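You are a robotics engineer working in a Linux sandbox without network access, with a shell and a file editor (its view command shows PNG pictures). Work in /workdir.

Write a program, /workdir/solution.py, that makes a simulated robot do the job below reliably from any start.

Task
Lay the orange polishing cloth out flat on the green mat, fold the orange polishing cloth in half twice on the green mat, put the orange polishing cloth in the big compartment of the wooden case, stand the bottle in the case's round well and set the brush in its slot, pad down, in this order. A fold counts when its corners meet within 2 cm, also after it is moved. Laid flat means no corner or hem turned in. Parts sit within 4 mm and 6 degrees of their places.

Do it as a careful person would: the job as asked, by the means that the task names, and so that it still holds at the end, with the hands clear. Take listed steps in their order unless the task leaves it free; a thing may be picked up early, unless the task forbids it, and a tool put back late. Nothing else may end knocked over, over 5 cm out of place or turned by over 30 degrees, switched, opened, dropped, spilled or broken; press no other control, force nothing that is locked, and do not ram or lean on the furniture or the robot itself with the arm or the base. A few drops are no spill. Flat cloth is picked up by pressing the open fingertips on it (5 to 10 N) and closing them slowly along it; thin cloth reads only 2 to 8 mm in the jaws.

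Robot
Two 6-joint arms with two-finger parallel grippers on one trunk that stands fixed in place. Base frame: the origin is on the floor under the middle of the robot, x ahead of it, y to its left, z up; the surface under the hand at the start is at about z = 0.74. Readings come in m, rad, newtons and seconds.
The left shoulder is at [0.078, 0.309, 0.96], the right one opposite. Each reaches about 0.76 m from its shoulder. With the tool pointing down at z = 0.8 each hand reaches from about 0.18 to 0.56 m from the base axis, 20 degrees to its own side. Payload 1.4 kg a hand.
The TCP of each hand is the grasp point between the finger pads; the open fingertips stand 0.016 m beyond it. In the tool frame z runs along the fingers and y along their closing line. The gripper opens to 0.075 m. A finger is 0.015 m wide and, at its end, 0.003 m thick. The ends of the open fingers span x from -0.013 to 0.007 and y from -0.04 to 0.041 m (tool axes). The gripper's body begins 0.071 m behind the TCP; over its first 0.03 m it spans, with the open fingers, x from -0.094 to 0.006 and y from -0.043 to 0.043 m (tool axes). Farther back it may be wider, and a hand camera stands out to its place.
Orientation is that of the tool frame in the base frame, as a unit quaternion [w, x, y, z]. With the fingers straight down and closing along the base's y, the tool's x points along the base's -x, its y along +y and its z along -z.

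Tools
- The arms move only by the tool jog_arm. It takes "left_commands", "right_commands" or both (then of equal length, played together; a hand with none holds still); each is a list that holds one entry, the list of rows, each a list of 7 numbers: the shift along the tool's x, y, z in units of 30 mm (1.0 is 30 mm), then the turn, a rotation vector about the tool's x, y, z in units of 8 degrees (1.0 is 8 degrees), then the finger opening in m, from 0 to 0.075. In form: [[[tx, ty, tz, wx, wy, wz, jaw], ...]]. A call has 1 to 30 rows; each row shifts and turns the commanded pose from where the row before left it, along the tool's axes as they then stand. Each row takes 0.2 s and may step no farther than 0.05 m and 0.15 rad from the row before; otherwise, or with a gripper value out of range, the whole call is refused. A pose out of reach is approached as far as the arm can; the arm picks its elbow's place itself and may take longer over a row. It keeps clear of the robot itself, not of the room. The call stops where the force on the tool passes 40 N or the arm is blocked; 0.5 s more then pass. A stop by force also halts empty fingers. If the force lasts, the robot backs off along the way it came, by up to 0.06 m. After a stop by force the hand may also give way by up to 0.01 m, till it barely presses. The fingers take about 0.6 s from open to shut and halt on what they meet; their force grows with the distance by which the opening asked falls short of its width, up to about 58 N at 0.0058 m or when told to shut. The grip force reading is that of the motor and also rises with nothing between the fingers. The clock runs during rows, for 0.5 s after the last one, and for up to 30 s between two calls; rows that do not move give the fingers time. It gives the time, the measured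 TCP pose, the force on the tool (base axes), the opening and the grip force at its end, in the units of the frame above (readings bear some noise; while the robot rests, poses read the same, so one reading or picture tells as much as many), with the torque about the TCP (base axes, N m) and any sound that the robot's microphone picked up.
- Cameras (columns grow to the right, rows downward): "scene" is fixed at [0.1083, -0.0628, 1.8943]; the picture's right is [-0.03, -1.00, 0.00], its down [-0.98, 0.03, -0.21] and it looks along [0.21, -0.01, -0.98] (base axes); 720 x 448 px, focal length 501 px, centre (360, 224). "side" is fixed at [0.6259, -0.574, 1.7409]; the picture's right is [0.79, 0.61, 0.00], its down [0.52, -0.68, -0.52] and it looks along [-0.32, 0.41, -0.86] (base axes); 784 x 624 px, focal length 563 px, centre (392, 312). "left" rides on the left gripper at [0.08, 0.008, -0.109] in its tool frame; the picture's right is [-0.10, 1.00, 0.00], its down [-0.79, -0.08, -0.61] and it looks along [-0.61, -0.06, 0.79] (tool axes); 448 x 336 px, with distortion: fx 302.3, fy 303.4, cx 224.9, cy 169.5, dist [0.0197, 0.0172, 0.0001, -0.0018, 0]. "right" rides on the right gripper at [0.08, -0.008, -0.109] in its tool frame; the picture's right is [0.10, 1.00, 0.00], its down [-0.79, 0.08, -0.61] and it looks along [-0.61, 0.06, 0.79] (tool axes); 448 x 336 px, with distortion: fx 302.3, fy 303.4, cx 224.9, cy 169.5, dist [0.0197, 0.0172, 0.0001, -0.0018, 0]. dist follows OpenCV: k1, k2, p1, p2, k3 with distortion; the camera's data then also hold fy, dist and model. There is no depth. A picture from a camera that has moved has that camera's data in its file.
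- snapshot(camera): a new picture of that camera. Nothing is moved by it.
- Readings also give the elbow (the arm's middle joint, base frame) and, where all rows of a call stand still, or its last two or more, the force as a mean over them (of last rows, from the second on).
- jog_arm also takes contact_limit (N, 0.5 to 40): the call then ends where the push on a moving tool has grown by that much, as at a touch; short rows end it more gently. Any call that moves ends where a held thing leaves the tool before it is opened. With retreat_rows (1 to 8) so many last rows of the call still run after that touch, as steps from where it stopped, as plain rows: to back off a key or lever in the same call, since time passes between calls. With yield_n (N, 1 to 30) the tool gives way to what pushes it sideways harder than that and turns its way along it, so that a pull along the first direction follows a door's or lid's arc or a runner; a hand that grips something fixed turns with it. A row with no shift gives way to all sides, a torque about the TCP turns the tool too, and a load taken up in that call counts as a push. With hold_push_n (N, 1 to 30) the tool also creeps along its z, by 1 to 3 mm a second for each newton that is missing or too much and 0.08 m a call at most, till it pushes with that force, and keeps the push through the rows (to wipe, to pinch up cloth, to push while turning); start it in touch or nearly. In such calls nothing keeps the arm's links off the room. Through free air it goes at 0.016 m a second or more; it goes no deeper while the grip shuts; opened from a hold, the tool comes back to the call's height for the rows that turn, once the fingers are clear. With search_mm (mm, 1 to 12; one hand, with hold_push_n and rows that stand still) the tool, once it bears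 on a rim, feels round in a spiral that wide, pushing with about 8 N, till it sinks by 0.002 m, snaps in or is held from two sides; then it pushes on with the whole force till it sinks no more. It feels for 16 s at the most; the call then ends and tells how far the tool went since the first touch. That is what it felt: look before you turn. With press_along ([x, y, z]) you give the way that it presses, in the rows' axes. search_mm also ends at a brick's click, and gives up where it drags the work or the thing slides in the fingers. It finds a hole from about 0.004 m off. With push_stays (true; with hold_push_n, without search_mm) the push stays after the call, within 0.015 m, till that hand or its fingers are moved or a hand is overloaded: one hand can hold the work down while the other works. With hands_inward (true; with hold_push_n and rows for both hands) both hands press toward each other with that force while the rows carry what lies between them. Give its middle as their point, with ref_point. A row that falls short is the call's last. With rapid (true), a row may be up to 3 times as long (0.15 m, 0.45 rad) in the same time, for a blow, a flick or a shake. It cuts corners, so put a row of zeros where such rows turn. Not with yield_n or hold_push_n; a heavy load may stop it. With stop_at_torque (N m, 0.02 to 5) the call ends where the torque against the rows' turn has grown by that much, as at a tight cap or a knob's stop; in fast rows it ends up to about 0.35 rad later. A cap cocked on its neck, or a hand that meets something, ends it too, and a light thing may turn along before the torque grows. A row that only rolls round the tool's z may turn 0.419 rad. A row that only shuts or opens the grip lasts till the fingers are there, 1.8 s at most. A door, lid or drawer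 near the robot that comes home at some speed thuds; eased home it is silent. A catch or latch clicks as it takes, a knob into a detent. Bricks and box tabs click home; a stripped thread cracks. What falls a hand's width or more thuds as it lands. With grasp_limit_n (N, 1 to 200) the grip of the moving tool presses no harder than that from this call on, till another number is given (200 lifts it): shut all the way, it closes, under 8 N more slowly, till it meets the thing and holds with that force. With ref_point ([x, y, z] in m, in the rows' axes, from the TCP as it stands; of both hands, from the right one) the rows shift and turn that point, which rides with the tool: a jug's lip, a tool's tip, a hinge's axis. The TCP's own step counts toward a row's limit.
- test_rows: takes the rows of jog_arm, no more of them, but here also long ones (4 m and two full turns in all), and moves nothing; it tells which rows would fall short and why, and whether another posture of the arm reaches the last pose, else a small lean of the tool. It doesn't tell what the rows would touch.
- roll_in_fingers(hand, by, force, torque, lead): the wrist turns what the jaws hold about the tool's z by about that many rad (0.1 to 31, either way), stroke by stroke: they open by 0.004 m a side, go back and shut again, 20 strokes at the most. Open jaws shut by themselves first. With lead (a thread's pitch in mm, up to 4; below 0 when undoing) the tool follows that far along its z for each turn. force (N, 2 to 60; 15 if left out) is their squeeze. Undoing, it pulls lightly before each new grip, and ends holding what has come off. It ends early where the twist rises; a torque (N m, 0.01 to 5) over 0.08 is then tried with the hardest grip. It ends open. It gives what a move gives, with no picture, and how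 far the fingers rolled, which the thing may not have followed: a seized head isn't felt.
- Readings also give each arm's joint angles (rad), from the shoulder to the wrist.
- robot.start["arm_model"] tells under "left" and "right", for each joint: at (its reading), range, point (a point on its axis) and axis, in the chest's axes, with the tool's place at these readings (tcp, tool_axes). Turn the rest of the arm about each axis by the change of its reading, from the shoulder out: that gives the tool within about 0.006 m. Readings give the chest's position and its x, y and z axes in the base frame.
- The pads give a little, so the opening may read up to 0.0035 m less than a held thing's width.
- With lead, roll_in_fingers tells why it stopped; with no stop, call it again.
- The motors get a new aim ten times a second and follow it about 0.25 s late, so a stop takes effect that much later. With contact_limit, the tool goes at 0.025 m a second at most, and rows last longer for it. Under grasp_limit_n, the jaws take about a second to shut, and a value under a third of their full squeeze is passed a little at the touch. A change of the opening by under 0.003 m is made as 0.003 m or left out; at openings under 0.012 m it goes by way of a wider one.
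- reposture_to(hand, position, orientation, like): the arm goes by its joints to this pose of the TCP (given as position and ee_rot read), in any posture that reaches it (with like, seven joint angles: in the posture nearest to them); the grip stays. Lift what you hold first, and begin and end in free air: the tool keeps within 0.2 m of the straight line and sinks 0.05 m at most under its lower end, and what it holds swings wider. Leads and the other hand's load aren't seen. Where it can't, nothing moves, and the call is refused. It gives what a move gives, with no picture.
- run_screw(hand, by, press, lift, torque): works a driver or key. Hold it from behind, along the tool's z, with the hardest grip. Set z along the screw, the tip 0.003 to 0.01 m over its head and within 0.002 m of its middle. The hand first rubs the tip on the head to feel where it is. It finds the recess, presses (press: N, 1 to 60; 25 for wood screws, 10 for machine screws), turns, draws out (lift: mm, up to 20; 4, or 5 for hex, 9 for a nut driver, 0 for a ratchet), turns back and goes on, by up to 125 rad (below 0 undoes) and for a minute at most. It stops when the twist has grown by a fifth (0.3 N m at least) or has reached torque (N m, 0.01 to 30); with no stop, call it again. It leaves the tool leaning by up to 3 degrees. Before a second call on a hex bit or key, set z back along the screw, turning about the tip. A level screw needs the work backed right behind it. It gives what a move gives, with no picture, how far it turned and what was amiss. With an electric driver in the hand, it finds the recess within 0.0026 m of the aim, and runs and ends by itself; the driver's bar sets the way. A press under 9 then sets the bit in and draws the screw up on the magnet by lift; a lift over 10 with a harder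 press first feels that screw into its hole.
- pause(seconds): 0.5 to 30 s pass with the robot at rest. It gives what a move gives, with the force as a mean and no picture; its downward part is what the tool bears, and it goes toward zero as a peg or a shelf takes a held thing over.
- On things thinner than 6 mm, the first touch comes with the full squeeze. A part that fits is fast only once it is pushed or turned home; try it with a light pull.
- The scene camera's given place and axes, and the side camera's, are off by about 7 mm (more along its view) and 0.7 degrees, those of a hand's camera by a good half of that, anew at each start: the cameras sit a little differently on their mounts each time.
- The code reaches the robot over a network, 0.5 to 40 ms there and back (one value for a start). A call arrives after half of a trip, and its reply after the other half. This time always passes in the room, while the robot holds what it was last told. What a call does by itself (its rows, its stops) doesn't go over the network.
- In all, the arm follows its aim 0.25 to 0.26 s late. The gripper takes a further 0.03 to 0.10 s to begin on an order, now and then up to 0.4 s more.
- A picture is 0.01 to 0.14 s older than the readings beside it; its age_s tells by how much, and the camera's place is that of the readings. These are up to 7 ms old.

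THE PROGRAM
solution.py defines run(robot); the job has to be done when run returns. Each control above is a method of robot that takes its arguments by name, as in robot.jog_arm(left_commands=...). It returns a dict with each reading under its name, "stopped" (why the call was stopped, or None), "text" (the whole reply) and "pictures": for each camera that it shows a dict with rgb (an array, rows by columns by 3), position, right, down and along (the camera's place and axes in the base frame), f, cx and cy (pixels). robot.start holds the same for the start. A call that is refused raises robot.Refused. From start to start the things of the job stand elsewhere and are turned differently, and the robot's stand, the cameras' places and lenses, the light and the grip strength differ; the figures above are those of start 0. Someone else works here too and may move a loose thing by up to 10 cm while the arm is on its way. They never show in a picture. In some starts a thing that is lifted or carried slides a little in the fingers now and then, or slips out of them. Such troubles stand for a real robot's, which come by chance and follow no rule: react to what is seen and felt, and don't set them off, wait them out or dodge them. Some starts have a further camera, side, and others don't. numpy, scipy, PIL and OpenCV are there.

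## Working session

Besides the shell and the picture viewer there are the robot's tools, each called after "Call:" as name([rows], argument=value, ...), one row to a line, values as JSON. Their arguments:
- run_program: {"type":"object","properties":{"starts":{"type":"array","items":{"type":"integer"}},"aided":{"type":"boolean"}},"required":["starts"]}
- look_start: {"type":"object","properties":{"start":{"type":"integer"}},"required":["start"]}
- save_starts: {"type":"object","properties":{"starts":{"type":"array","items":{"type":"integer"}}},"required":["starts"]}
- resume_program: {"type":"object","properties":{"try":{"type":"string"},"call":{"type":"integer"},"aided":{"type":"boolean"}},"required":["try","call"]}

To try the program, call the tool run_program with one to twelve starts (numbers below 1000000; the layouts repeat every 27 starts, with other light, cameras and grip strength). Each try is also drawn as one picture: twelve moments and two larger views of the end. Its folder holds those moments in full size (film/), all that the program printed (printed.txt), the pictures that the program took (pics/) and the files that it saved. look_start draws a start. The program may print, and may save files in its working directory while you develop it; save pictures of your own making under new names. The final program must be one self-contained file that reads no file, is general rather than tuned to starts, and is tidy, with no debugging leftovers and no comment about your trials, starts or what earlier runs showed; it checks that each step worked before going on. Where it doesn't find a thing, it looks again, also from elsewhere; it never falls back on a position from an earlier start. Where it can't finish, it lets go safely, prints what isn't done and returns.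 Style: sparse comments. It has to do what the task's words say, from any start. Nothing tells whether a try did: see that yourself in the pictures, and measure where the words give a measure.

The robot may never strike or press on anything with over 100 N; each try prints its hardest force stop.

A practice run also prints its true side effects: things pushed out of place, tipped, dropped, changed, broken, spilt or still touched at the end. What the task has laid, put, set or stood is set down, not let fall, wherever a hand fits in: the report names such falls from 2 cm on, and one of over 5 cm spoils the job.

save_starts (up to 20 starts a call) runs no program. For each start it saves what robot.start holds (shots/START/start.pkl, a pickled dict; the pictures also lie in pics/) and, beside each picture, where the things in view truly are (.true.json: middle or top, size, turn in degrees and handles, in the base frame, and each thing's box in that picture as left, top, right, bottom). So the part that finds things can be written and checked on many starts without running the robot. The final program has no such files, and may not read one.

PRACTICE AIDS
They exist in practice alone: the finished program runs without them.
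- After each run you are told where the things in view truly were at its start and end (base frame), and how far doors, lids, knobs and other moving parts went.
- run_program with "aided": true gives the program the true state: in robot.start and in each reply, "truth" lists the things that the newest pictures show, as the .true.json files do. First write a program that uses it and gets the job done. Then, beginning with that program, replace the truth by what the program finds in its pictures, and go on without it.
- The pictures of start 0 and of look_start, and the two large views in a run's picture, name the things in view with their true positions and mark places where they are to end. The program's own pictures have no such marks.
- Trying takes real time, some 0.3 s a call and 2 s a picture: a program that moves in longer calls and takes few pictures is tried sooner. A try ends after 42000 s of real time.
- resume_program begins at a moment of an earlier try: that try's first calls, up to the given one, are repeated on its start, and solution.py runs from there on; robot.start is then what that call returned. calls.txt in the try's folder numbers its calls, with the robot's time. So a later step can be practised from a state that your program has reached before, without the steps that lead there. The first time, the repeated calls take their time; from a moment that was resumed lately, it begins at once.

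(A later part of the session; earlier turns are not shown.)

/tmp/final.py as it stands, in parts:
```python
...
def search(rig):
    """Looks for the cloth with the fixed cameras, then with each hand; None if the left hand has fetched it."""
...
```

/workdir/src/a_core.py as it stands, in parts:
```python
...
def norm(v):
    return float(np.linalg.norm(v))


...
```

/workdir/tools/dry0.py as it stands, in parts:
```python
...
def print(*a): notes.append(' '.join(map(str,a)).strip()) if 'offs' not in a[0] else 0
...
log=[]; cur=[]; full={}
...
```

```bash
cd /workdir; cat src/d_spread.py
```

```text
# ---------------------------------------------------------------- spreading the cloth

HEM = 0.008
ONE_LAYER = 0.0025
PATIENCE = 5000


def survey(rig, arms=()):
    views = rig.overview() + [rig.look(arm) for arm in arms]
    shape = Shape(views, Grid(rig.mat.point(0, -0.1), 0.48, 0.0015), rig.obstacles)
    keep(rig, 'survey', views)  # DEV
    return shape


def search(rig):
    """Looks for the cloth with the fixed cameras, then with each hand; None if the left hand has fetched it."""
    spots = ((rig.right, (0, -0.3)), (rig.right, (-0.15, -0.1)), (rig.right, (0.15, -0.4)), (rig.left, (-0.15, 0.1)),
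             (rig.left, (0.15, 0.2)), (rig.left, (0, 0.5)))
    shape = survey(rig)
    if shape.area < 0.003 and fetch(rig):
        return None
    for arm, spot in spots:
        if shape.area > 0.001:
            return shape
        xy = rig.mat.point(*spot)
        shape = Shape([inspect(rig, arm, at(xy), 0.25)], Grid(xy, 0.3, 0.0015), rig.obstacles)
        rig.park()
    raise Failed("the cloth is not to be seen")


def lane(rig):
    """Where across the mat both arms work best."""
    return np.clip(-rig.mat.centre[1], -0.035, 0.035)


def remote(rig):
    """From 0 to 1: how much the mat strains the left arm's reach."""
    return np.interp(norm(rig.mat.centre - rig.left.base), (0.58, 0.62), (0, 1))


def inside(xy, inward, closing, gap):
    """The spot nearest to a corner at which both open fingertips stand on the cloth."""
    sides = [way(heading(inward) + turn) for turn in (-np.pi / 4, np.pi / 4)]
    return xy + sum(u * (HEM + 0.003 * abs(cross(u, closing)) + gap / 2 * abs(u @ closing)) for u in sides)


def closer(rig, arm, xy, inward, within=0.015):
    """The corner near `xy` as the hand's camera shows it, or None if there is no cloth there."""
    view = rig.look(arm)
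    close = Shape([view], Grid(xy, 0.09, 0.0007), rig.obstacles)
    keep(rig, 'close', [view], xy=xy, corner=True)  # DEV
    if close.area < 0.001 or np.linalg.norm(close.ring - xy, axis=1).min() > 0.04:
        return None
    for c in close.corners:
        if norm(c.xy - xy) < within and c.known > 0.5 and c.blunt < 0.01:
            return c.xy, c.inward
    return close.ring[np.argmin(np.linalg.norm(close.ring - xy, axis=1))], inward


def take(rig, corners, gap=GAP, slack=0.7, single=False):
    """Each arm pinches its corner (xy, inward, turn), the ridge being turned from the corner's middle line."""
    depth = dict.fromkeys(corners, 0.0)

    def places(arms):
        found = {}
        for arm in arms:
            xy, inward, turn = corners[arm]
            xy, ridge = xy + depth[arm] * inward, heading(inward) + turn
            spot = inside(xy, inward, way(ridge + np.pi / 2), gap)
            R = pinch_tool(rig, arm, spot, ridge, slack, 0.3 * (len(corners) - 1))
            R = pinch_tool(rig, arm, spot, ridge, 1.5, 0.3) if R is None else R
            if R is None:
                print('   no tool', arm.side, mm(xy - rig.mat.centre))  # DEV
                return None
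            found[arm] = inside(xy, inward, R[:2, 1], gap), R
            arm.body = wrap(heading(inward) - facing(R))
        return found

    corners = dict(corners)
    for attempt in range(3):
        arms = [arm for arm in corners if not arm.holding]
        plan = places(arms)
        if plan is None or not hover(rig, {arm: ((xy + corners[arm][0]) / 2, R) for arm, (xy, R) in plan.items()}, gap):
            return False
        for arm in arms:
            seen = closer(rig, arm, *corners[arm][:2])
            if seen is None:
                print('   not there')  # DEV
                return False
            corners[arm] = (*seen, corners[arm][2])
        plan = places(arms)
        if plan is None:
            return False
        if pinch(rig, plan, gap) is None:
            return False
        for arm in arms: d = np.linalg.norm(_data[-1]['own'][:, :2] - corners[arm][0], axis=1); print('   take', arm.side, mm(corners[arm][0] - rig.mat.centre), 'c%d miss %d' % (d.argmin(), 1000 * d.min()), 'body %.1f tilt %.2f gap %d' % (arm.body, np.arccos(-plan[arm][1][2, 2]), gap * 1000), 'w %d' % (arm.width * 1e4))  # DEV
        again = [arm for arm in arms if not arm.holding or single and attempt < 2 and arm.width > ONE_LAYER]
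        if not again:
            return True
        gap = min(gap + 0.01 * any(not arm.holding for arm in again), 0.06)
        for arm in again:
            depth[arm] += 0.02 * bool(arm.holding)
        let_go(rig, again, gap)
    return False


def release(rig, arms):
    let_go(rig, arms)
    rig.park(*arms)


def put_down(rig):
    """Lowers whatever cloth the hands hold to the mat before they let go."""
    arms = [arm for arm in rig.arms if arm.holding]
    if arms:
        middle = np.mean([tip(arm)[:2] for arm in arms], 0)
        shift = rig.mat.point(*np.clip(rig.mat.local(middle), (-0.08, -0.3), (0.1, 0.08))) - middle
        carry(rig, {arm: [[*(tip(arm)[:2] + shift), height, facing(arm.aim[1])] for height in (tip(arm)[2], 0.015)]
                    for arm in arms})
    release(rig, rig.arms)


def trail(rig, arm, length):
    """Lets the cloth hang from one hand and draws it out on the table, its tail towards the other arm."""
    mat, s = rig.mat, arm.sign
    start = mat.point(-0.09, -0.12 * s + (s < 0) * 0.03)
    start[1] = np.clip(start[1], -0.18, 0.06)
    along = unit([np.interp(mat.centre[0], (0.5, 0.575), (0.42, 0.42 if s > 0 else 0.1)), 0.9 * s])
    yaw = heading(-along) - arm.body
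    carry(rig, {arm: [[*(tip(arm)[:2] + start) / 2, 0.28, yaw], [*start, 0.35, yaw]]}, rest=1)
    shake(rig, [arm], (0, 0, -0.08))
    carry(rig, {arm: [[*(start + along * 0.12), length - 0.04, yaw],
                      [*(start + along * (length + 0.07)), 0.035 + 0.015 * s, yaw]]}, speed=0.15, least=0.45, skew=0.6)


def sweep(rig, span, path, inward, **options):
    """Takes both hands abreast through waypoints (x on the mat, height)."""
    paths = {arm: [[*rig.mat.point(x, lane(rig) + arm.sign * span / 2), height, -arm.sign * inward - arm.body]
                   for x, height in path] for arm in rig.arms}

    def room(leaning):
        return min(apart({arm: reach(rig, arm, w[:2], w[2], w[3], *leaning) for arm, w in zip(paths, stop)})
                   for stop in zip(*paths.values()))

    leanings = (0.4, 0), (0.45, 0.4), (0.5, 0.8), (0.7, 0.4), (0.8, 0.8)
    least, skew = next((leaning for leaning in leanings if room(leaning) > 0.025), None) or max(leanings, key=room)
    carry(rig, paths, least=least, skew=skew, **options)


def between(rig):
    return norm((tip(rig.left) - tip(rig.right))[:2])


def shake(rig, arms, jerk):
    rig.send({arm: [((arm.command[0] + k * np.array(jerk), arm.command[1]), 0) for k in (1, 0, 1, 0, 1, 0, 0, 0)]
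              for arm in arms}, rapid=True)


def hang(rig, longest, x, inward):
    """Lifts the cloth and parts the hands till it is taut between them; returns their span."""
    span = min(between(rig), longest)
    sweep(rig, span, [(0.0, 0.22)], inward, rest=1)
    while span < longest + 0.02 and span - between(rig) < 0.02:
        span += 0.02
        sweep(rig, span, [(0.0, 0.22)], inward, rest=1)
    span = min(between(rig) - 0.006, longest)
    sweep(rig, span, [(x, 0.24)], inward, rest=1)
    shake(rig, rig.arms, (-0.09 * np.sign(x), 0, 0))
    say(rig, '  hang %.3f of %.3f' % (between(rig), span))  # DEV
    return span


def lay_away(rig, inward):
    """Draws the cloth down on the mat away from the robot, which brings its lowest corners to the front."""
    span = hang(rig, 0.3, -0.14, inward)
    sweep(rig, span, [(-0.05, 0.165), (min(0.085, 0.59 - rig.mat.centre[0]), 0.015)], inward, speed=0.15)


def lay_flat(rig, inward):
    """Draws the cloth towards the robot till its near hem hangs over the table's edge, where it falls open."""
    span = hang(rig, 0.238, 0.12, inward)
    sweep(rig, span, [(0.02, 0.165), (-0.08, 0.08)], inward, speed=0.15)
    sweep(rig, span, [(-0.12, 0.05), (rig.edge, 0.04), (rig.edge - 0.01, 0.015)], inward, speed=0.15)
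    shape = survey(rig, rig.arms)
    lying = np.where(shape.mask, rig.mat.local(shape.grid.xy)[..., 0] - rig.edge, 0).max(0)
    say(rig, '  lying %d' % (1e3 * np.median(lying[lying > 0]) if lying.any() else 0))  # DEV
    if (lying > 0.65 * SIDE).sum() <= (lying > 0).sum() / 2:
        sweep(rig, span, [(-0.1, 0.14), (0.11, 0.24), (0.05, 0.165), (-0.09, 0.015)], inward)
    release(rig, rig.arms)


def draw_up(rig, shape):
    """Drags the cloth by its far corners from the table's edge to the middle of the mat."""
    corners = shape.box()[0]
    half = np.array([SIDE, min(norm(corners[1, 1] - corners[1, -1]) + 0.012, SIDE)]) / 2
    with suppress(Setback):
        drag_corners(rig, corners, half, (1, 1), (1, -1))
    release(rig, rig.arms)
    return survey(rig)


def corner_goal(rig, half, key):
    centre = -0.007 - 0.009 * remote(rig), lane(rig)
    return rig.mat.point(*(centre + half * np.array(key)))


def drag_corners(rig, corners, half, *keys):
    yaw = heading(corners[1, 1] - corners[1, -1] + corners[-1, 1] - corners[-1, -1]) - np.pi / 2
    stroke(rig, {arm: (corners[key] - 0.02 * way(yaw + heading(key)), corner_goal(rig, half, key) - 0.02 * unit(key))
                 for arm, key in zip(rig.arms, keys)})


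def first_hold(rig, shape, tried):
    for c, arm in product(shape.corners, (rig.right, rig.left)):
        fresh = all(norm(c.xy - xy) > 0.015 for xy in tried)
        if fresh and c.known > 0.5 and pinch_tool(rig, arm, c.xy + 0.03 * c.inward, heading(c.inward)) is not None:
            tried.append(c.xy)
            return take(rig, {arm: (c.xy, c.inward, 0)}, 0.042)
    tried.clear()
    return False


def take_top(rig, arms, xy, floor=0.0):
    """Pinches the cloth away from its rim, where the upper layer comes up alone."""
    for arm in arms:
        pose = reach(rig, arm, xy, floor, arm.bearing(xy), 0.1)
        if arm.margin(pose) > 0.05 and pose[1][2, 2] < -0.7:
            arm.body = 0.0
            rig.swing({arm: reach(rig, arm, xy, 0.09, arm.bearing(xy), np.arccos(-pose[1][2, 2]))}, jaw=0.04)
            return pinch(rig, {arm: (xy, pose[1])}, 0.04, 5.0, floor + 0.003, 0.02)
    return False


def take_tail(rig, holder):
    """The free hand takes the corner that is farthest from the other one's hold."""
    length = 0.27
    for _ in range(3):
        trail(rig, holder, length)
        shape, grip = survey(rig), tip(holder)[:2]
        must(shape.area > 0.001, "the cloth is hidden")
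        far = np.linalg.norm(shape.ring - grip, axis=1)
        say(rig, 'trail %s far %.3f' % (holder.side, far.max()))  # DEV
        if far.max() < 0.17:
            break
        tails = [(c.xy, c.inward) for c in shape.corners if norm(c.xy - grip) > far.max() - 0.03]
        xy, inward = tails[0] if tails else (shape.ring[np.argmax(far)], shape.inward[np.argmax(far)])
        if take(rig, {rig.other(holder): (xy, inward, 0)}, 0.04):
            return True
        release(rig, [rig.other(holder)])
        length = np.clip(far.max() - 0.015, 0.19, 0.3)
    return False


def open_out(rig, holder):
    """The holder changes over to a corner next to the other hand's; the cloth is then laid down by these two."""
    lay_away(rig, np.pi / 2)
    holder, free = rig.other(holder), holder
    let_go(rig, [free])
    peer(rig, free, rig.mat.point(0, lane(rig)))
    shape, grip = survey(rig, [free]), tip(holder)[:2]
    say(rig, 'folded')  # DEV
    print('   corners', [(mm(c.xy - rig.mat.centre), mm(norm(c.xy - grip)), round(float(c.cost), 1), round(float(max(u @ unit(grip - c.xy) for u in c.sides)), 2), 'T' if np.linalg.norm(own(rig)[:, :2] - c.xy, axis=1).min() < 0.01 else '') for c in shape.corners[:3]])  # DEV
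    c = next((c for c in shape.corners if 0.14 < norm(c.xy - grip) < 0.26 and c.xy[0] < grip[0] - 0.07), None)
    if c and take(rig, {free: (c.xy, c.inward, np.pi / 4 * np.sign(cross(c.inward, grip - c.xy)))}, single=True):
        lay_flat(rig, np.pi / 4)


def peer(rig, arm, xy):
    """Turns the hand's camera on this place from the arm's own side, clear of the other hand."""
    for tilt in (0.0, 0.15, 0.3, 0.45):
        R = tool(arm.bearing(xy) - 0.5 * arm.sign, tilt)
        pose = at(xy) - R @ (arm.lens + 0.33 * unit([-0.6, 0, 0.8])), R
        if arm.margin(pose) > 0.05 and clear(rig, pose) and apart({arm: pose, rig.other(arm): rig.other(arm).aim}) > 0.04:
            return rig.swing({arm: pose})
    return rig.park(arm)


def stretch(rig, shape):
    """Drags the corners, two opposite ones at a time, to where those of the flat cloth belong. Wrinkles that would
    skew the folds make one diagonal short; that one is pulled farther."""
    short, extra, last, misfits = 1 if shape.skew() > 0 else -1, 0.0025, None, []
    for _ in range(5):
        _, yaw, misfit = shape.misfit(FLAT)
        misfits.append(misfit)
        skew = short * shape.skew()
        say(rig, '  stretch misfit %d skew %d' % (1000 * shape.misfit(FLAT, 0.004)[2], 1000 * skew))  # DEV
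        stuck = len(misfits) > 2 and misfits[-1] > max(0.6 * misfits[-3], 0.007 + rig.curl)
        if stuck or last and is_flat(rig, shape) and -0.009 < skew < 0.001:
            break
        extra += 0.004 * (skew > 0.001)
        last = short if skew > 0.001 or last != short and skew > -0.009 else -short
        last = last if abs(yaw - rig.mat.yaw) < 0.25 else -int(np.sign(yaw))
        drag_corners(rig, shape.box()[0], SIDE / 2 + extra * (last == short), (-last, 1), (last, -1))
        shape = survey(rig)
        must(shape.area > 0.5 * SIDE ** 2, "the cloth has been rumpled")
    return shape


def is_flat(rig, shape):
    centre, yaw, misfit = shape.misfit(FLAT, rig.curl)
    return (misfit < 0.0065 and abs(yaw - rig.mat.yaw) < 0.12 and abs(rig.mat.local(centre)[1] - lane(rig)) < 0.02
            and (np.abs(rig.mat.local(shape.ring)) < MAT_HALF).all() and shape.chamfer(FLAT) < 0.007 + rig.curl)


def slide_near(rig, shape):
    """Brings the cloth's far corners within reach."""
    corners, inner = shape.box()[0], shape.grid.xy[shape.depth() > 0.018]
    back = rot([0, 0, np.pi / 2 - heading(corners[1, 1] - corners[1, -1])])[:2, :2]
    strokes = {}
    for arm in rig.arms:
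        spots = inner[workable(rig, arm, inner)]
        must(len(spots), "the cloth is out of reach")
        xy = spots[np.argmin(np.linalg.norm(spots - 0.4 * corners[-1, arm.sign] - 0.6 * corners[1, arm.sign], axis=1))]
        x, y = back @ (xy - (corners[1, 1] + corners[1, -1]) / 2)
        strokes[arm] = xy, rig.mat.point(max(0.03 + x, rig.edge + 0.015), np.clip(lane(rig) / 2 + y, -0.2, 0.14))
    stroke(rig, strokes)
    shape = survey(rig)
    must(shape.area > 0.001, "the cloth is hidden")
    return shape


def relay(rig, shape, again):
    """Takes a half spread cloth by the hem that shows best and lays it anew. Large flaps fall open as it hangs;
    small ones that are tucked under come on top when it is turned over."""
    frame = cv2.boxPoints(cv2.minAreaRect(shape.ring.astype(np.float32)))
    lacks = {key: np.linalg.norm(frame - xy, axis=1).min() for key, xy in shape.box()[0].items()}
    end = -1 if max(lacks[1, 1], lacks[1, -1]) > max(0.04, lacks[-1, 1], lacks[-1, -1]) else 1
    say(rig, 'relay %d' % (end > 0))  # DEV
    corners = (slide_near(rig, shape) if end > 0 else shape).box()[0]
    ahead = heading(corners[end, 1] - corners[end, -1]) + end * np.pi / 2
    turns = {arm: end * arm.sign * np.pi / 4 for arm in rig.arms}
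    must(take(rig, {arm: (corners[end, arm.sign], way(ahead + turn), turn) for arm, turn in turns.items()}, slack=0.6),
         "the hands did not get hold of the corners")
    if again and end < 0:
        lay_away(rig, np.pi / 4)
        release(rig, rig.arms)
    else:
        lay_flat(rig, np.pi / 2 + end * np.pi / 4)


def workable(rig, arm, xy):
    """Where the fingertips may bear on the table."""
    x, y = rig.mat.local(xy).T
    beside_case = y < np.interp(x, (0.07, 0.11), (0.145, 0.19))
    past_trunk = (xy[:, 0] > 0.33) | (arm.sign * xy[:, 1] > 0.03)
    in_reach = np.linalg.norm(xy - arm.base, axis=1) < 0.66
    return (x > rig.edge + 0.015) & (y > -0.3) & beside_case & past_trunk & in_reach


def wipe(rig, shape, through, course):
    """One hand draws the cloth back to the middle of the mat by its rim and pins it there. The other wipes away
    from it, which unrolls the flaps that lie on top."""
    arm, pin = rig.arms if np.sin(course) > 0.2 * np.cos(course) else rig.arms[::-1]
    along = way(course)
    line = through + np.arange(-0.45, 0.3, 0.001)[:, None] * along
    depth = shape.grid.value(shape.depth(), line)
    free = {hand: np.nonzero(workable(rig, hand, line))[0] for hand in rig.arms}
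    spots = free[pin][depth[free[pin]] > 0.014]
    must(len(spots) and len(free[arm]), "the cloth is out of reach")
    flap = int(np.clip(1000 * (0.38 - np.ptp(shape.ring @ along)), 30, 130))
    end = np.nonzero(depth > 0)[0][-1] + flap
    back = max(1000 * (line[spots[0]] - rig.mat.point(-0.02, 0)) @ along + 120, end - max(flap - 50, 0) - free[arm][-1])
    back = int(np.clip(back, 0, spots[0] - free[pin][0]))
    held, end = spots[0] - back, end - back
    start = max(held + 25, end - 2 * flap - 20)

    def pair(places, heights, aside=0.0):
        poses = {}
        for hand in (arm, pin, arm):
            xy = line[int(np.clip(places[hand is arm], *free[hand][[0, -1]]))] + [0, aside * hand.sign]
            poses[hand] = nearest(rig, hand, xy, heights[hand is arm], tool(0, 0.15, -0.55 * hand.sign),
                                  poses.get(rig.other(hand)))
        if apart(poses) > 0.015:
            return poses
        must(places[1] - places[0] < 80, "there is no room for both hands")
        return pair((places[0], places[1] + 15), heights, aside)

    def go(*stages):
        must(rig.move({hand: [stage[hand] for stage in stages] for hand in rig.arms}, speed=0.12))

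    first = spots[0], max(spots[0] + 25, start)
    steps = [(pair((i, max(i + 25, start)), (0.001, 0.04)), (4, 0)) for i in np.r_[[spots[0]] * 2, spots[0]:held:-14]]
    steps += [(pair((held, start), (0.001, height)), (7, 0)) for height in (0.04, 0.02, 0.006)]
    steps += [(pair((held, i), (0.001, 0.001)), (7, 1.5)) for i in np.r_[start, start:end:20, end, end]]
    must(rig.swing(pair(first, (0.08, 0.08), 0.04), jaw=0))
    go(pair(first, (0.035, 0.05)), pair(first, (0.008, 0.04)))
    must(rig.send({hand: [(hand.pressing(poses[hand], push[hand is arm]), 0) for poses, push in steps]
                   for hand in rig.arms}))
    go(*(pair((held, end), (height, height)) for height in (0.015, 0.06)))


def creases(shape):
    """The straight stretches of the outline that are not hems, as (middle, outward course), the likeliest first."""
    found, yaw = [], np.radians(cv2.minAreaRect(shape.ring.astype(np.float32))[2])
    for course in np.radians(np.arange(0, 360, 3)):
        far = shape.ring @ way(course)
        brink = shape.ring[far > far.max() - 0.004]
        side = cross(way(course), brink)
        ends = brink[[side.argmin(), side.argmax()]]
        squared = any(c.cost < 5 and np.linalg.norm(ends - c.xy, axis=1).min() < 0.02 for c in shape.corners)
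        aligned = shape.area > 0.75 * SIDE ** 2 and abs(wrap(course - yaw, np.pi / 2)) < 0.3
        weight = 0 if np.ptp(far) > 0.235 and (squared or aligned) else 0.3 if squared else 1
        found.append((np.ptp(side), weight, ends.mean(0), course))
    longest = ndi.maximum_filter1d([f[0] for f in found], 13, mode="wrap")
    found = [f for f, most in zip(found, longest) if f[0] == most > 0.022 and f[1]]
    return [f[2:] for f in sorted(found, key=lambda f: -f[0] * f[1])]


def smooth(rig, shape):
    """Wipes across each crease of the outline till none of them opens any farther, and stretches the cloth if it is open."""
    vain, stretched = [], False
    for _ in range(14):
        astray = shape.centre - rig.mat.point(-0.02, 0)
        targets = [(shape.centre, heading(astray))] * (norm(astray) > 0.08)
        targets += [t for t in creases(shape) if all(abs(wrap(t[1] - course)) > 0.5 for course in vain)]
        if not targets:
            if stretched or shape.area < 0.83 * SIDE ** 2 or shape.box()[1] > 0.022:
                break
            shape, stretched = stretch(rig, shape), True
            if is_flat(rig, shape):
                break
            continue
        try:
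            wipe(rig, shape, *targets[0])
        except Setback:
            print('   wipe setback')  # DEV
            if norm(astray) > 0.08:
                break
        finally:
            back_off(rig, rig.arms)
            rig.park()
        area, shape, stretched = shape.area, survey(rig), False
        must(shape.area > 0.001, "the cloth is hidden")
        say(rig, 'wiped %d%s %.2f' % (np.degrees(targets[0][1]), 'c' * (norm(astray) > 0.08), shape.area / SIDE ** 2))  # DEV
        gain = (shape.area - area) / SIDE ** 2
        vain = [] if gain > 0.12 else vain + [targets[0][1]] * bool(gain < 0.035)
    return shape


def spread(rig, layered):
    """Works the cloth open till it lies flat. Flaps that are tucked under come on top as it is turned over."""
    tried, relays, trails = [], 0, 0
    while rig.time < PATIENCE:
        try:
            holder = next((arm for arm in rig.arms if arm.holding), None)
            if holder and trails < 3:
                release(rig, [rig.other(holder)])
                relays, trails = 0, trails + 1
                layered = not take_tail(rig, holder)
                if not layered:
                    open_out(rig, holder)
            put_down(rig)
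            trails, shape = 0, search(rig)
            if shape is None:
                continue
            local = rig.mat.local(shape.ring)
            if local[:, 0].min() < rig.edge + 0.008 and np.abs(local[:, 1]).max() < 0.25:
                say(rig, 'over1')  # DEV
                shape = draw_up(rig, shape)
                must(shape.area > 0.001, "the cloth is hidden")
            say(rig, 'free area %.2f stray %d' % (shape.area / SIDE ** 2, 1000 * shape.box()[1]))  # DEV
            if shape.area > 0.6 * layered * SIDE ** 2 and norm(shape.centre - rig.mat.centre) < 0.17:
                shape = smooth(rig, shape)
            if is_flat(rig, shape):
                return shape
            if shape.misfit(FLAT, 0.02)[2] < 0.009:
                rig.curl = min(rig.curl + 0.003, 0.012)
            if shape.area > 0.53 * SIDE ** 2 and relays < 4:
                relays += 1
                relay(rig, shape, relays % 2 == 0)
            elif not (layered and take_top(rig, rig.arms[::-1], shape.deepest())):
                release(rig, rig.arms)
                layered = not first_hold(rig, survey(rig) if layered else shape, tried)
        except Setback as setback:
            print("Trying again:", setback)
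    raise Failed("the cloth would not lie flat")
```

```bash
cd /workdir; grep -hE "free2|   over|square|gaps|inbay" runs/266_*/log.txt | sed -e 's/ b \[.*//; s/  */ /g; s/\[[0-9]*\] //' | tr '\n' '|' | sed 's/| free2/\nfree2/g'; echo; grep -n "0.085 \* outward\|def pinning" -A1 src/*.py src_bak*/e_fold.py | grep -i "tipped" | cut -c1-170 | sort -u -k2 | head
```

```text
 free2 7/12 [[1,0,1],[-1,2,1],[0,-5,11]]| over 1 crease 126 length 253| square 7/12 3| gaps [4, 5, 4] true 7/12| inbay [76, 80]| square 35/35 10
free2 25/28 [[-2,-8,0],[11,13,12],[4,-4,9]]| over 8 crease 121 length 257| square 25/28 9| gaps [33, 32, 35] true 25/28
free2 26/45 [[3,-6,1],[16,8,10],[25,7,37]]| over 6 crease 114 length 253| square 26/45 14| gaps [46, 48, 47] true 26/45
free2 15/19 [[-4,-1,1],[8,-3,1],[10,4,13]]| over -2 crease 119 length 251| square 15/19 8| gaps [24, 23, 25] true 15/19
free2 8/8 [[2,-2,1],[0,2,6],[-3,-5,3]]| over 1 crease 127 length 254| square 8/8 4| gaps [12, 12, 11] true 8/8| inbay [78, 77]| square 6/7 6| gaps [3, 4, 3] true 6/7| inbay [76, 76]
free2 15/16 [[5,4,5],[-1,-10,2],[1,-10,3]]| over 0 crease 128 length 254| square 15/16 4| gaps [15, 16, 15] true 15/16| inbay [83, 84]| square 33/33 11| gaps [33, 33, 33] true 33/33
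free2 12/15 [[0,6,0],[-2,12,5],[2,9,12]]| over 6 crease 113 length 252| square 12/15 4| gaps [10, 9, 11] true 12/15| inbay [79, 79]| square 6/8 6| gaps [3, 3, 3] true 6/8| inbay [80, 80]
free2 14/19 [[-1,3,0],[-3,2,3],[-6,-10,13]]| over 3 crease 123 length 255| square 14/19 6| gaps [5, 5, 6] true 14/19| inbay [79, 74]| square 24/25 6| gaps [27, 27, 27] true 24/25
free2 19/19 [[-2,-4,0],[15,2,5],[3,-13,2]]| over 2 crease 123 length 255| square 19/19 4| gaps [25, 25, 25] true 19/19
free2 41/42 [[-9,-17,6],[22,10,0],[8,-9,15]]| over 4 crease 121 length 260| square 41/42 7| gaps [41, 42, 41] true 41/42
free2 14/15 [[-1,-3,1],[8,8,6],[6,2,12]]| over 5 crease 116 length 254| square 14/15 7| gaps [36, 19, 19] true 14/15| inbay [74, 78]| square 9/10 5| gaps [10, 10, 10] true 9/10| inbay [75, 79]
free2 20/21 [[-2,-5,8],[16,3,3],[2,-9,13]]| over 0 crease 127 length 252| square 20/21 5| gaps [20, 21, 21] true 20/21
free2 8/10 [[1,2,0],[7,2,2],[3,-5,7]]| over 1 crease 126 length 250| square 8/10 4| gaps [6, 6, 6] true 8/10| inbay [85, 82]| square 30/30 13| gaps [29, 29, 29] true 30/30
free2 24/28 [[-1,-6,1],[11,15,1],[12,-3,23]]| over 9 crease 120 length 257| square 24/28 8| gaps [57, 30, 30] true 24/28
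free2 9/10 [[-1,-2,0],[-7,-4,6],[-4,-8,2]]| over 1 crease 126 length 256| square 9/10 4| gaps [6, 6, 6] true 9/10| inbay [83, 75]| square 32/33 10| gaps [36, 31, 34] true 32/33
free2 14/16 [[0,-3,1],[11,6,8],[5,-3,7]]| over 0 crease 124 length 252| square 14/16 6| gaps [20, 20, 21] true 14/16
free2 10/16 [[2,7,4],[5,9,5],[3,0,16]]| over 0 crease 128 length 255| square 10/16 4| gaps [8, 9, 9] true 10/16| inbay [77, 78]| square 7/13 4| gaps [9, 9, 10] true 7/13| inbay [76, 77]
free2 7/12 [[2,4,0],[5,5,0],[0,6,10]]| over 0 crease 129 length 258| square 7/12 6| gaps [12, 3, 12] true 7/12| inbay [75, 78]| square 3/5 5| gaps [3, 4, 4] true 3/5| inbay [74, 77]
free2 25/25 [[-2,0,1],[12,21,2],[7,8,18]]| over 16 crease 118 length 256| square 25/25 12| gaps [29, 28, 29] true 25/25
free2 19/19 [[-1,-2,5],[13,11,7],[5,-2,4]]| over 10 crease 118 length 257| square 19/19 9| gaps [26, 44, 25] true 19/19
free2 22/22 [[-1,-6,0],[18,0,5],[3,-16,9]]| over 0 crease 127 length 253| square 22/22 5| gaps [26, 25, 26] true 22/22
free2 26/33 [[-1,3,5],[6,11,10],[9,-15,28]]| over 6 crease 120 length 255| square 26/33 5| gaps [45, 48, 49] true 26/33
free2 17/17 [[1,2,0],[12,12,0],[1,0,3]]| over 5 crease 121 length 252| square 17/17 8| gaps [54, 47, 55] true 17/17|
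src/e_fold.py:253:        return tipped(crease - 0.085 * outward, height, tool(yaw + np.pi / 2, 0.45))
```

```bash
cd /workdir; awk '/anew/{f=1} f' runs/266_start164/log.txt | cut -c1-125 | grep -v "^   take\|^   corners" | sed 's/ w \[.*//; s/ top [0-9]*//' | head -90
```

```text
Spreading the cloth anew: the cloth does not lie folded in the case
[345 567s] trail left far 0.191 open 0.30 [[47,130,10],[31,64,14],[-9,7,24],[38,36,11]]
[359 593s]   hang 0.193 of 0.205 open 0.20 [[-96,60,187],[-94,-1,129],[-134,-139,278],[-71,-20,105]]
[366 600s] folded open 0.34 [[92,42,3],[62,-10,1],[68,-142,49],[-49,-18,1]]
[393 660s]   hang 0.131 of 0.139 open 0.17 [[155,33,152],[147,15,165],[87,-114,221],[113,88,184]]
[399 665s]   lying 65 open 0.24 [[-86,47,2],[-95,36,15],[-222,-119,25],[-170,74,22]]
[407 679s] free area 0.25 stray 33 open 0.27 [[22,46,6],[6,29,5],[-136,-112,6],[-63,81,5]]
[415 695s] wiped 324 0.50 open 0.51 [[3,82,2],[71,-27,1],[-154,-99,6],[-70,100,5]]
[423 713s] wiped 168 0.64 open 0.65 [[36,75,1],[100,-30,1],[-132,-106,9],[-96,105,5]]
[431 730s] wiped 90 0.65 open 0.66 [[35,74,1],[87,-50,1],[-139,-145,7],[-92,87,10]]
[439 748s] wiped 177 0.68 open 0.69 [[35,58,1],[106,-45,1],[-121,-133,9],[-103,77,8]]
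[447 767s] wiped 174 0.69 open 0.69 [[53,58,3],[141,-40,1],[-86,-137,9],[-80,70,8]]
[455 784s] wiped 291 0.70 open 0.71 [[35,89,3],[122,-8,1],[-89,-126,8],[-96,103,5]]
[455 784s] relay 0 open 0.71 [[35,89,3],[122,-8,1],[-89,-126,8],[-96,103,5]]
[467 807s]   hang 0.203 of 0.213 open 0.16 [[88,104,115],[115,-42,56],[120,-119,226],[113,99,195]]
[473 812s]   lying 143 open 0.61 [[-74,107,5],[-11,-58,1],[-197,-123,0],[-148,99,2]]
[481 830s] free area 0.50 stray 26 open 0.52 [[18,113,1],[26,-51,1],[-89,-120,1],[-42,108,1]]
[489 849s] wiped 180 0.63 open 0.64 [[45,120,4],[80,-23,1],[-49,-121,1],[-44,101,1]]
[497 865s] wiped 297 0.67 open 0.67 [[42,123,4],[86,-23,1],[-40,-123,1],[-47,103,0]]
[505 881s] wiped 297 0.67 open 0.68 [[38,127,4],[88,-22,1],[-39,-122,1],[-50,105,0]]
[513 899s] wiped 201 0.67 open 0.67 [[45,127,4],[85,-24,1],[-53,-121,1],[-51,99,1]]
[521 916s] wiped 108 0.67 open 0.67 [[51,111,3],[84,-50,1],[-36,-144,1],[-40,77,1]]
[529 935s] wiped 354 0.59 open 0.60 [[28,86,3],[20,-63,2],[-89,-145,1],[-69,74,0]]
[529 935s] relay 0 open 0.60 [[28,86,3],[20,-63,2],[-89,-145,1],[-69,74,0]]
[541 967s]   hang 0.191 of 0.203 open 0.27 [[-128,133,137],[-71,-43,90],[-136,-127,206],[-120,86,129]]
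[549 978s] free area 0.36 stray 45 open 0.38 [[42,155,1],[-37,-50,15],[2,-120,10],[-1,86,2]]
[557 996s] wiped 165 0.39 open 0.41 [[51,155,2],[-17,-52,5],[1,-116,11],[6,81,1]]
[566 1018s] wiped 3 0.39 open 0.41 [[-147,151,5],[-98,-66,6],[-38,-107,11],[-163,55,1]]
[574 1034s] wiped 102 0.45 open 0.47 [[-168,137,1],[-108,-74,1],[-16,-145,11],[-165,-6,1]]
[582 1050s] wiped 36 0.50 open 0.52 [[-154,145,1],[-87,-63,8],[2,-124,12],[-169,-10,1]]
[590 1066s] wiped 42 0.52 open 0.54 [[-160,141,1],[-89,-68,2],[-2,-127,12],[-177,-16,1]]
[598 1083s] wiped 234 0.58 open 0.59 [[-127,172,3],[-19,14,1],[66,-45,10],[-160,26,7]]
[606 1100s] wiped 255 0.59 open 0.60 [[-128,172,3],[-20,12,1],[70,-46,9],[-160,26,8]]
[615 1118s] wiped 84 0.70 open 0.69 [[-199,62,-3],[-14,-10,3],[64,-78,9],[-166,-102,33]]
[623 1134s] wiped 84 0.69 open 0.69 [[-204,51,-4],[-15,-2,1],[58,-71,9],[-169,-118,23]]
[631 1151s] wiped 288 0.68 open 0.68 [[-208,44,-12],[-14,54,1],[67,2,9],[-139,-103,23]]
[639 1169s] wiped 195 0.67 open 0.68 [[-174,68,1],[33,51,1],[127,7,8],[-90,-79,23]]
[639 1169s] relay 0 open 0.68 [[-174,68,1],[33,51,1],[127,7,8],[-90,-79,23]]
[651 1198s]   hang 0.147 of 0.150 open 0.14 [[117,88,200],[107,69,59],[143,-102,58],[110,-88,205]]
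[657 1204s]   lying 172 open 0.61 [[-192,120,-3],[-55,53,1],[-10,-133,11],[-206,-105,-17]]
[664 1212s] over1 open 0.59 [[-191,127,-17],[-55,53,1],[-13,-134,10],[-186,-108,-73]]
[668 1214s] free area 0.56 stray 16 open 0.59 [[-191,127,-17],[-55,53,1],[-13,-134,10],[-186,-108,-73]]
[677 1234s] wiped -162c 0.78 open 0.78 [[-130,138,1],[35,84,1],[81,-102,13],[-162,-101,1]]
[677 1234s] relay 0 open 0.78 [[-130,138,1],[35,84,1],[81,-102,13],[-162,-101,1]]
[689 1258s]   hang 0.205 of 0.215 open 0.15 [[-146,109,227],[-178,94,39],[-173,-143,54],[-145,-113,231]]
[697 1268s] free area 0.80 stray 12 open 0.81 [[66,112,3],[-122,103,10],[-111,-148,1],[57,-109,23]]
[705 1286s] wiped 0 0.90 open 0.91 [[105,116,5],[-145,102,10],[-124,-147,1],[44,-71,1]]
[713 1301s] wiped 324 0.89 open 0.90 [[102,110,6],[-145,101,10],[-109,-141,1],[126,-123,12]]
[713 1301s]   stretch misfit 15 skew 19 open 0.90 [[102,110,6],[-145,101,10],[-109,-141,1],[126,-123,12]]
[720 1314s]   stretch misfit 17 skew -20 open 0.96 [[122,122,2],[-128,112,10],[-128,-139,1],[120,-117,13]]
[727 1327s]   stretch misfit 10 skew -5 open 0.99 [[122,128,2],[-130,128,10],[-129,-126,1],[120,-115,14]]
[734 1340s]   stretch misfit 15 skew -17 open 0.97 [[120,121,2],[-130,119,10],[-136,-133,1],[112,-118,13]]
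[749 1369s] trail left far 0.303 open 0.43 [[73,196,53],[-28,49,1],[-33,-109,1],[-10,34,13]]
[761 1397s]   hang 0.298 of 0.300 open 0.23 [[-124,166,238],[-96,-6,87],[-145,-169,264],[-80,-4,103]]
[768 1406s] folded open 0.45 [[64,173,10],[-90,-15,6],[57,-166,39],[-19,-4,1]]
[780 1434s]   hang 0.198 of 0.201 open 0.17 [[101,118,61],[94,112,245],[85,-106,240],[177,-106,79]]
[786 1438s]   lying 158 open 0.70 [[-24,139,12],[-217,111,25],[-219,-108,30],[-27,-59,1]]
[794 1451s] free area 0.66 stray 26 open 0.69 [[35,132,12],[-138,92,10],[-131,-124,7],[66,-65,1]]
[802 1467s] wiped 273 0.68 open 0.71 [[39,134,13],[-140,82,10],[-126,-135,2],[67,-61,1]]
[810 1486s] wiped 6 0.90 open 0.90 [[58,142,13],[-177,79,10],[-134,-145,2],[87,-66,1]]
[818 1501s] wiped 321 0.83 open 0.84 [[48,149,12],[-181,82,10],[-119,-139,3],[90,-62,10]]
[826 1516s] wiped 351 0.86 open 0.86 [[55,154,11],[-178,83,10],[-100,-137,2],[100,-52,1]]
[826 1516s] relay 1 open 0.86 [[55,154,11],[-178,83,10],[-100,-137,2],[100,-52,1]]
[845 1557s]   hang 0.176 of 0.182 open 0.21 [[140,98,227],[145,113,54],[127,-121,24],[101,-126,225]]
[851 1562s]   lying 181 open 0.78 [[-176,95,2],[-15,112,1],[3,-137,2],[-184,-125,24]]
[858 1570s] over1 open 0.74 [[-193,92,-78],[-20,112,1],[-1,-137,3],[-187,-141,-54]]
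[867 1588s] free area 1.00 stray 13 open 1.00 [[-135,115,1],[118,121,1],[120,-130,1],[-127,-122,1]]
[867 1588s]   stretch misfit 7 skew 0 open 1.00 [[-135,115,1],[118,121,1],[120,-130,1],[-127,-122,1]]
Not put away: the cloth, the bottle and the brush (dev limit).
```

```bash
cd /workdir/tools; cat dry0.py; cat dry22.py; python3 - <<'E'
import re,glob,numpy as np
D=[]
for f in glob.glob('/workdir/runs/266_*/log.txt'):
    for l in open(f):
        if 'free2' in l: D.append(np.vstack([[0,0,0],eval(re.search(r'(\[\[.*\]\])',l).group(1))]))
D=np.array(D,float)[:,:,:2]
for dy in (0,-1,-2,-3):
    row=[]
    for dx in (0,-3,-5,-6,-7,-8,-10):
        E=D.copy(); E[:,2:]+=[dx,dy]
        s=np.linalg.norm(E[:,:,None]-E[:,None],axis=3).max((1,2)); row.append('%.1f/%d'%(s.mean(),(s<18).sum()))
    print(dy,row)
E
```

```text
import sys,pickle,numpy as np,re
src=''.join(open(f'/workdir/src/{p}.py').read() for p in 'a_core b_hands c_see d_spread e_fold f_things g_stow'.split())
exec(src)
import builtins
notes=[]; V=1
def print(*a): notes.append(' '.join(map(str,a)).strip()) if 'offs' not in a[0] else 0
def all3(*a): pass
def shot(*a): pass
def gauge(*a): pass
def mm(v): return np.round(np.asarray(v)*1000).astype(int).tolist()
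last=[]
def keep(*a,**k): pass
def check_unmoved(*a): return True
def must(ok,what=''):
    if not ok: notes.append('MUST '+what)
start=pickle.load(open('/workdir/shots/0/start.pkl','rb'))
class RB: pass
rb=RB(); rb.start=start
MATS=[(0.475,-0.155),(0.525,-0.155),(0.525,-0.005),(0.475,0.045),(0.475,-0.105),(0.425,-0.055),(0.525,-0.105),(0.475,-0.005),(0.525,-0.055),(0.475,-0.055),(0.425,-0.105),(0.425,-0.005),(0.575,-0.055)]
log=[]; cur=[]; full={}
def say(rig,what,*a,**k):
    if cur:
        c=np.array(cur); full[what]=c; log.append((what,c[:,0].min(),c[:,1].min(),c[:,2].min(),c[:,3].min())); cur.clear()
class Dry(Rig):
    def look(s,c): pass
    def send(s,plan,**o):
        for i in range(max(map(len,plan.values()))):
            for a,st in plan.items():
                a.command,a.jaw=st[min(i,len(st)-1)]; a.reading=a.command; a.width=max(a.jaw,0.002)
            cur.append([*(a.joints(a.command)[1].min() if a in plan else 9 for a in s.arms),apart({a:a.aim for a in s.arms}),min(clearance(s,raised(a.aim,0.006+max(0,-(a.aim[0]+a.aim[1]@POINT)[2]+TABLE))).min()>-0.005 for a in s.arms)])
        return True
class Sh:
    def __init__(s,c,yaw,size):
        s.c,s.yaw=np.array(c),yaw; last.append(s); h=np.array(size)/2
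        t=np.linspace(-1,1,30); s.ring=s.c+np.vstack([np.c_[t*h[0],0*t+k*h[1]] for k in(1,-1)]+[np.c_[0*t+k*h[0],t*h[1]] for k in (1,-1)])@rot([0,0,yaw])[:2,:2].T
    def box(s): return {k:s.c+rot([0,0,s.yaw])[:2,:2]@(np.array(k)*0.125) for k in product((1,-1),repeat=2)},0
    def misfit(s,size): return s.c,s.yaw,0.003
def setup(m):
    rig=Dry(rb); rig.mat=Mat(np.array(m),0.0); rig.case=Case(at(np.array(m)+[-0.04,0.323]))
    rig.obstacles=[(np.array(m)+[-0.04,0.365],np.array([0.0975,0.1675]),0.035)]
    rig.park(); cur.clear(); log.clear(); notes.clear()
    return rig
exec(open('/workdir/tools/dry0.py').read())
def unmoved(*a): return True
def rel(*a): pass
for m in MATS:
    rig=setup(m)
    turn(rig,Sh(rig.mat.point(-0.06,0.09),0,SQUARE)); rig.park(); say(rig,'turn')
    for yaw in (0,-0.2):
        import types
        clasps=lambda arm:(setattr(arm,'width',0.003),True)[1]
        pack(rig,Sh(rig.mat.point(-0.045,-0.005),yaw,SQUARE)); rig.park(); say(rig,'pack')
    for arm,p in ((rig.left,at(rig.case.point(BAY+[0.055,-0.05]),FLOOR)),(rig.right,at(rig.mat.point(-0.125,lane(rig)+0.118)))):
        for h,s in ((0.07, 0.48), (0.09, 0.4), (0.08, 0.56)): inspect(rig,arm,p,h,s); notes.append('%.2f'%np.arccos(-arm.aim[1][2,2]))
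        rig.park(); say(rig,'insp')
    builtins.print(m,*['%s %.2f %.2f %.3f %d'%l for l in log],*[n for n in notes])
0 ['17.3/13', '16.6/14', '16.6/14', '16.6/13', '16.7/13', '16.9/12', '17.4/13']
-1 ['17.0/13', '16.4/14', '16.4/13', '16.5/13', '16.6/12', '16.8/12', '17.2/13']
-2 ['16.9/14', '16.3/13', '16.3/12', '16.4/12', '16.5/12', '16.7/13', '17.1/12']
-3 ['16.8/13', '16.3/13', '16.3/12', '16.4/12', '16.5/12', '16.7/13', '17.1/12']
```

```bash
cd /workdir; grep -n "def \|^class " src/a_core.py | head -100; sed -n '/def pressing/,/^$/p; /def send/,/^$/p; /def move/,/^$/p; /^def tool/,/^$/p; /def nominal/,/^$/p' src/a_core.py
```

```text
21:class Failed(Exception):
25:class Setback(Failed):
29:def must(done, what="a move was cut short"):
36:def rot(v):
40:def rotvec(R):
44:def norm(v):
48:def unit(v):
53:def heading(v):
57:def way(angle):
61:def wrap(angle, period=2 * np.pi):
65:def at(xy, height=0.0):
69:def tool(yaw, tilt=0.0, lean=0.0):
74:def blend(a, b, t):
78:class View:
81:    def __init__(self, pic):
91:    def hide(self, points):
96:    def tones(self, pixels):
100:    def rays(self, uv):
105:    def project(self, points):
118:    def sample(self, image, points, fill=0.0):
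125:class Grid:
128:    def __init__(self, centre, half, step):
134:    def points(self, height=0.0):
137:    def cell(self, xy):
140:    def value(self, image, xy):
166:class Arm:
169:    def __init__(self, side, start):
187:    def read(self, reply):
196:    def chain(self, q, R=np.eye(3), t=np.zeros(3)):
204:    def joints(self, pose):
224:    def true_chain(self, q):
243:    def true(self, pose):
249:    def nominal(self, pose):
258:    def margin(self, pose):
263:    def pose(self):
267:    def aim(self):
270:    def pressing(self, pose, newtons, point=(0, 0, TIP)):
276:    def bearing(self, xy):
279:    def camera(self, pose):
283:    def place(self, view):
292:    def slopes(self, view):
302:    def calibrate(self, views, mat):
339:def find_fingertips(views):
351:def largest(mask):
358:def greenness(rgb, blur=0.8):
365:def chroma(rgb, blur=0.7):
371:def mat_edge(view):
394:class Mat:
397:    def __init__(self, centre, yaw):
401:    def point(self, x, y):
404:    def local(self, xy):
407:    def misfit(self, pos, R, rays):
420:    def table_colour(self, views):
428:    def table_edge(self, views):
439:    def align(self, view):
453:def find_mat(views):
472:class Rig:
475:    def __init__(self, robot):
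485:    def other(self, arm):
488:    def read(self, reply):
498:    def jog(self, steps, **options):
526:    def send(self, plan, **options):
542:    def move(self, goals, speed=0.2, jaw=None, rest=0, **options):
561:    def swing(self, goals, jaw=None, rest=1):
576:    def grip(self, arms, jaw, rows=1, **options):
580:    def look(self, camera):
593:    def overview(self):
596:    def home(self, arm, aside=0.52):
599:    def park(self, *arms):
610:    def survey_poses(self, arm, count):
629:    def calibrate(self):
def tool(yaw, tilt=0.0, lean=0.0):
    """Fingers down, closing across `yaw`; tilt swings them towards `yaw`, lean to its left."""
    return rot([0, 0, yaw]) @ rot([lean, 0, 0]) @ rot([0, -tilt, 0]) @ DOWN

    def nominal(self, pose):
        guess = pose
        for _ in range(6):
            p, R = self.true(guess)
            guess = guess[0] + pose[0] - p, rot(rotvec(pose[1] @ R.T @ guess[1]))
            if norm(pose[0] - p) < 0.0005:
                break
        return guess

    def pressing(self, pose, newtons, point=(0, 0, TIP)):
        """The command under which this point of the tool at `pose` bears straight down with this force."""
        q = self.joints(self.nominal(pose))[0]
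        (p, R), o, a = self.chain(q)
        return self.chain(q - newtons * np.cross(a, p + R @ point - o)[:, 2] / STIFFNESS)[0]

    def send(self, plan, **options):
        """Plays lists of (nominal pose, jaw); returns whether all of it was carried out, or very nearly."""
        steps = [{arm: own[min(i, len(own) - 1)] for arm, own in plan.items()}
                 for i in range(max(len(own) for own in plan.values()))]
        halts = 0
        while steps:
            done, halt = self.jog(steps, **options)
            if halt:
                halts += 1
                short = [float(metres) for metres in re.findall(r"short by ([\d.]+) m", halt)]
                if halts > 6 or "left the tool" not in halt and max(short, default=1) > 0.02:
                    return False
                done = done if short else max(done - 1, 0)
            steps = steps[done:]
        return True

    def move(self, goals, speed=0.2, jaw=None, rest=0, **options):
        """Takes each arm through its list of true poses, all in step, on straight lines."""
        goals = {arm: [poses] if isinstance(poses, tuple) else poses for arm, poses in goals.items()}
        plan = {arm: [] for arm in goals}
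        last = {arm: arm.aim for arm in goals}
        for i in range(max(len(poses) for poses in goals.values())):
            ends = {arm: poses[min(i, len(poses) - 1)] for arm, poses in goals.items()}
            count = max(max(norm(ends[a][0] - last[a][0]) / (0.2 * min(speed, 0.21)),
                            norm(rotvec(last[a][1].T @ ends[a][1])) / min(0.125, speed)) for a in goals)
            count = max(1, int(np.ceil(count)))
            for arm in goals:
                width = arm.jaw if jaw is None else jaw
                plan[arm] += [(arm.nominal(blend(last[arm], ends[arm], (k + 1) / count)), width)
                              for k in range(count)]
            last = ends
        for steps in plan.values():
            steps += steps[-1:] * rest
        return self.send(plan, **options)
```

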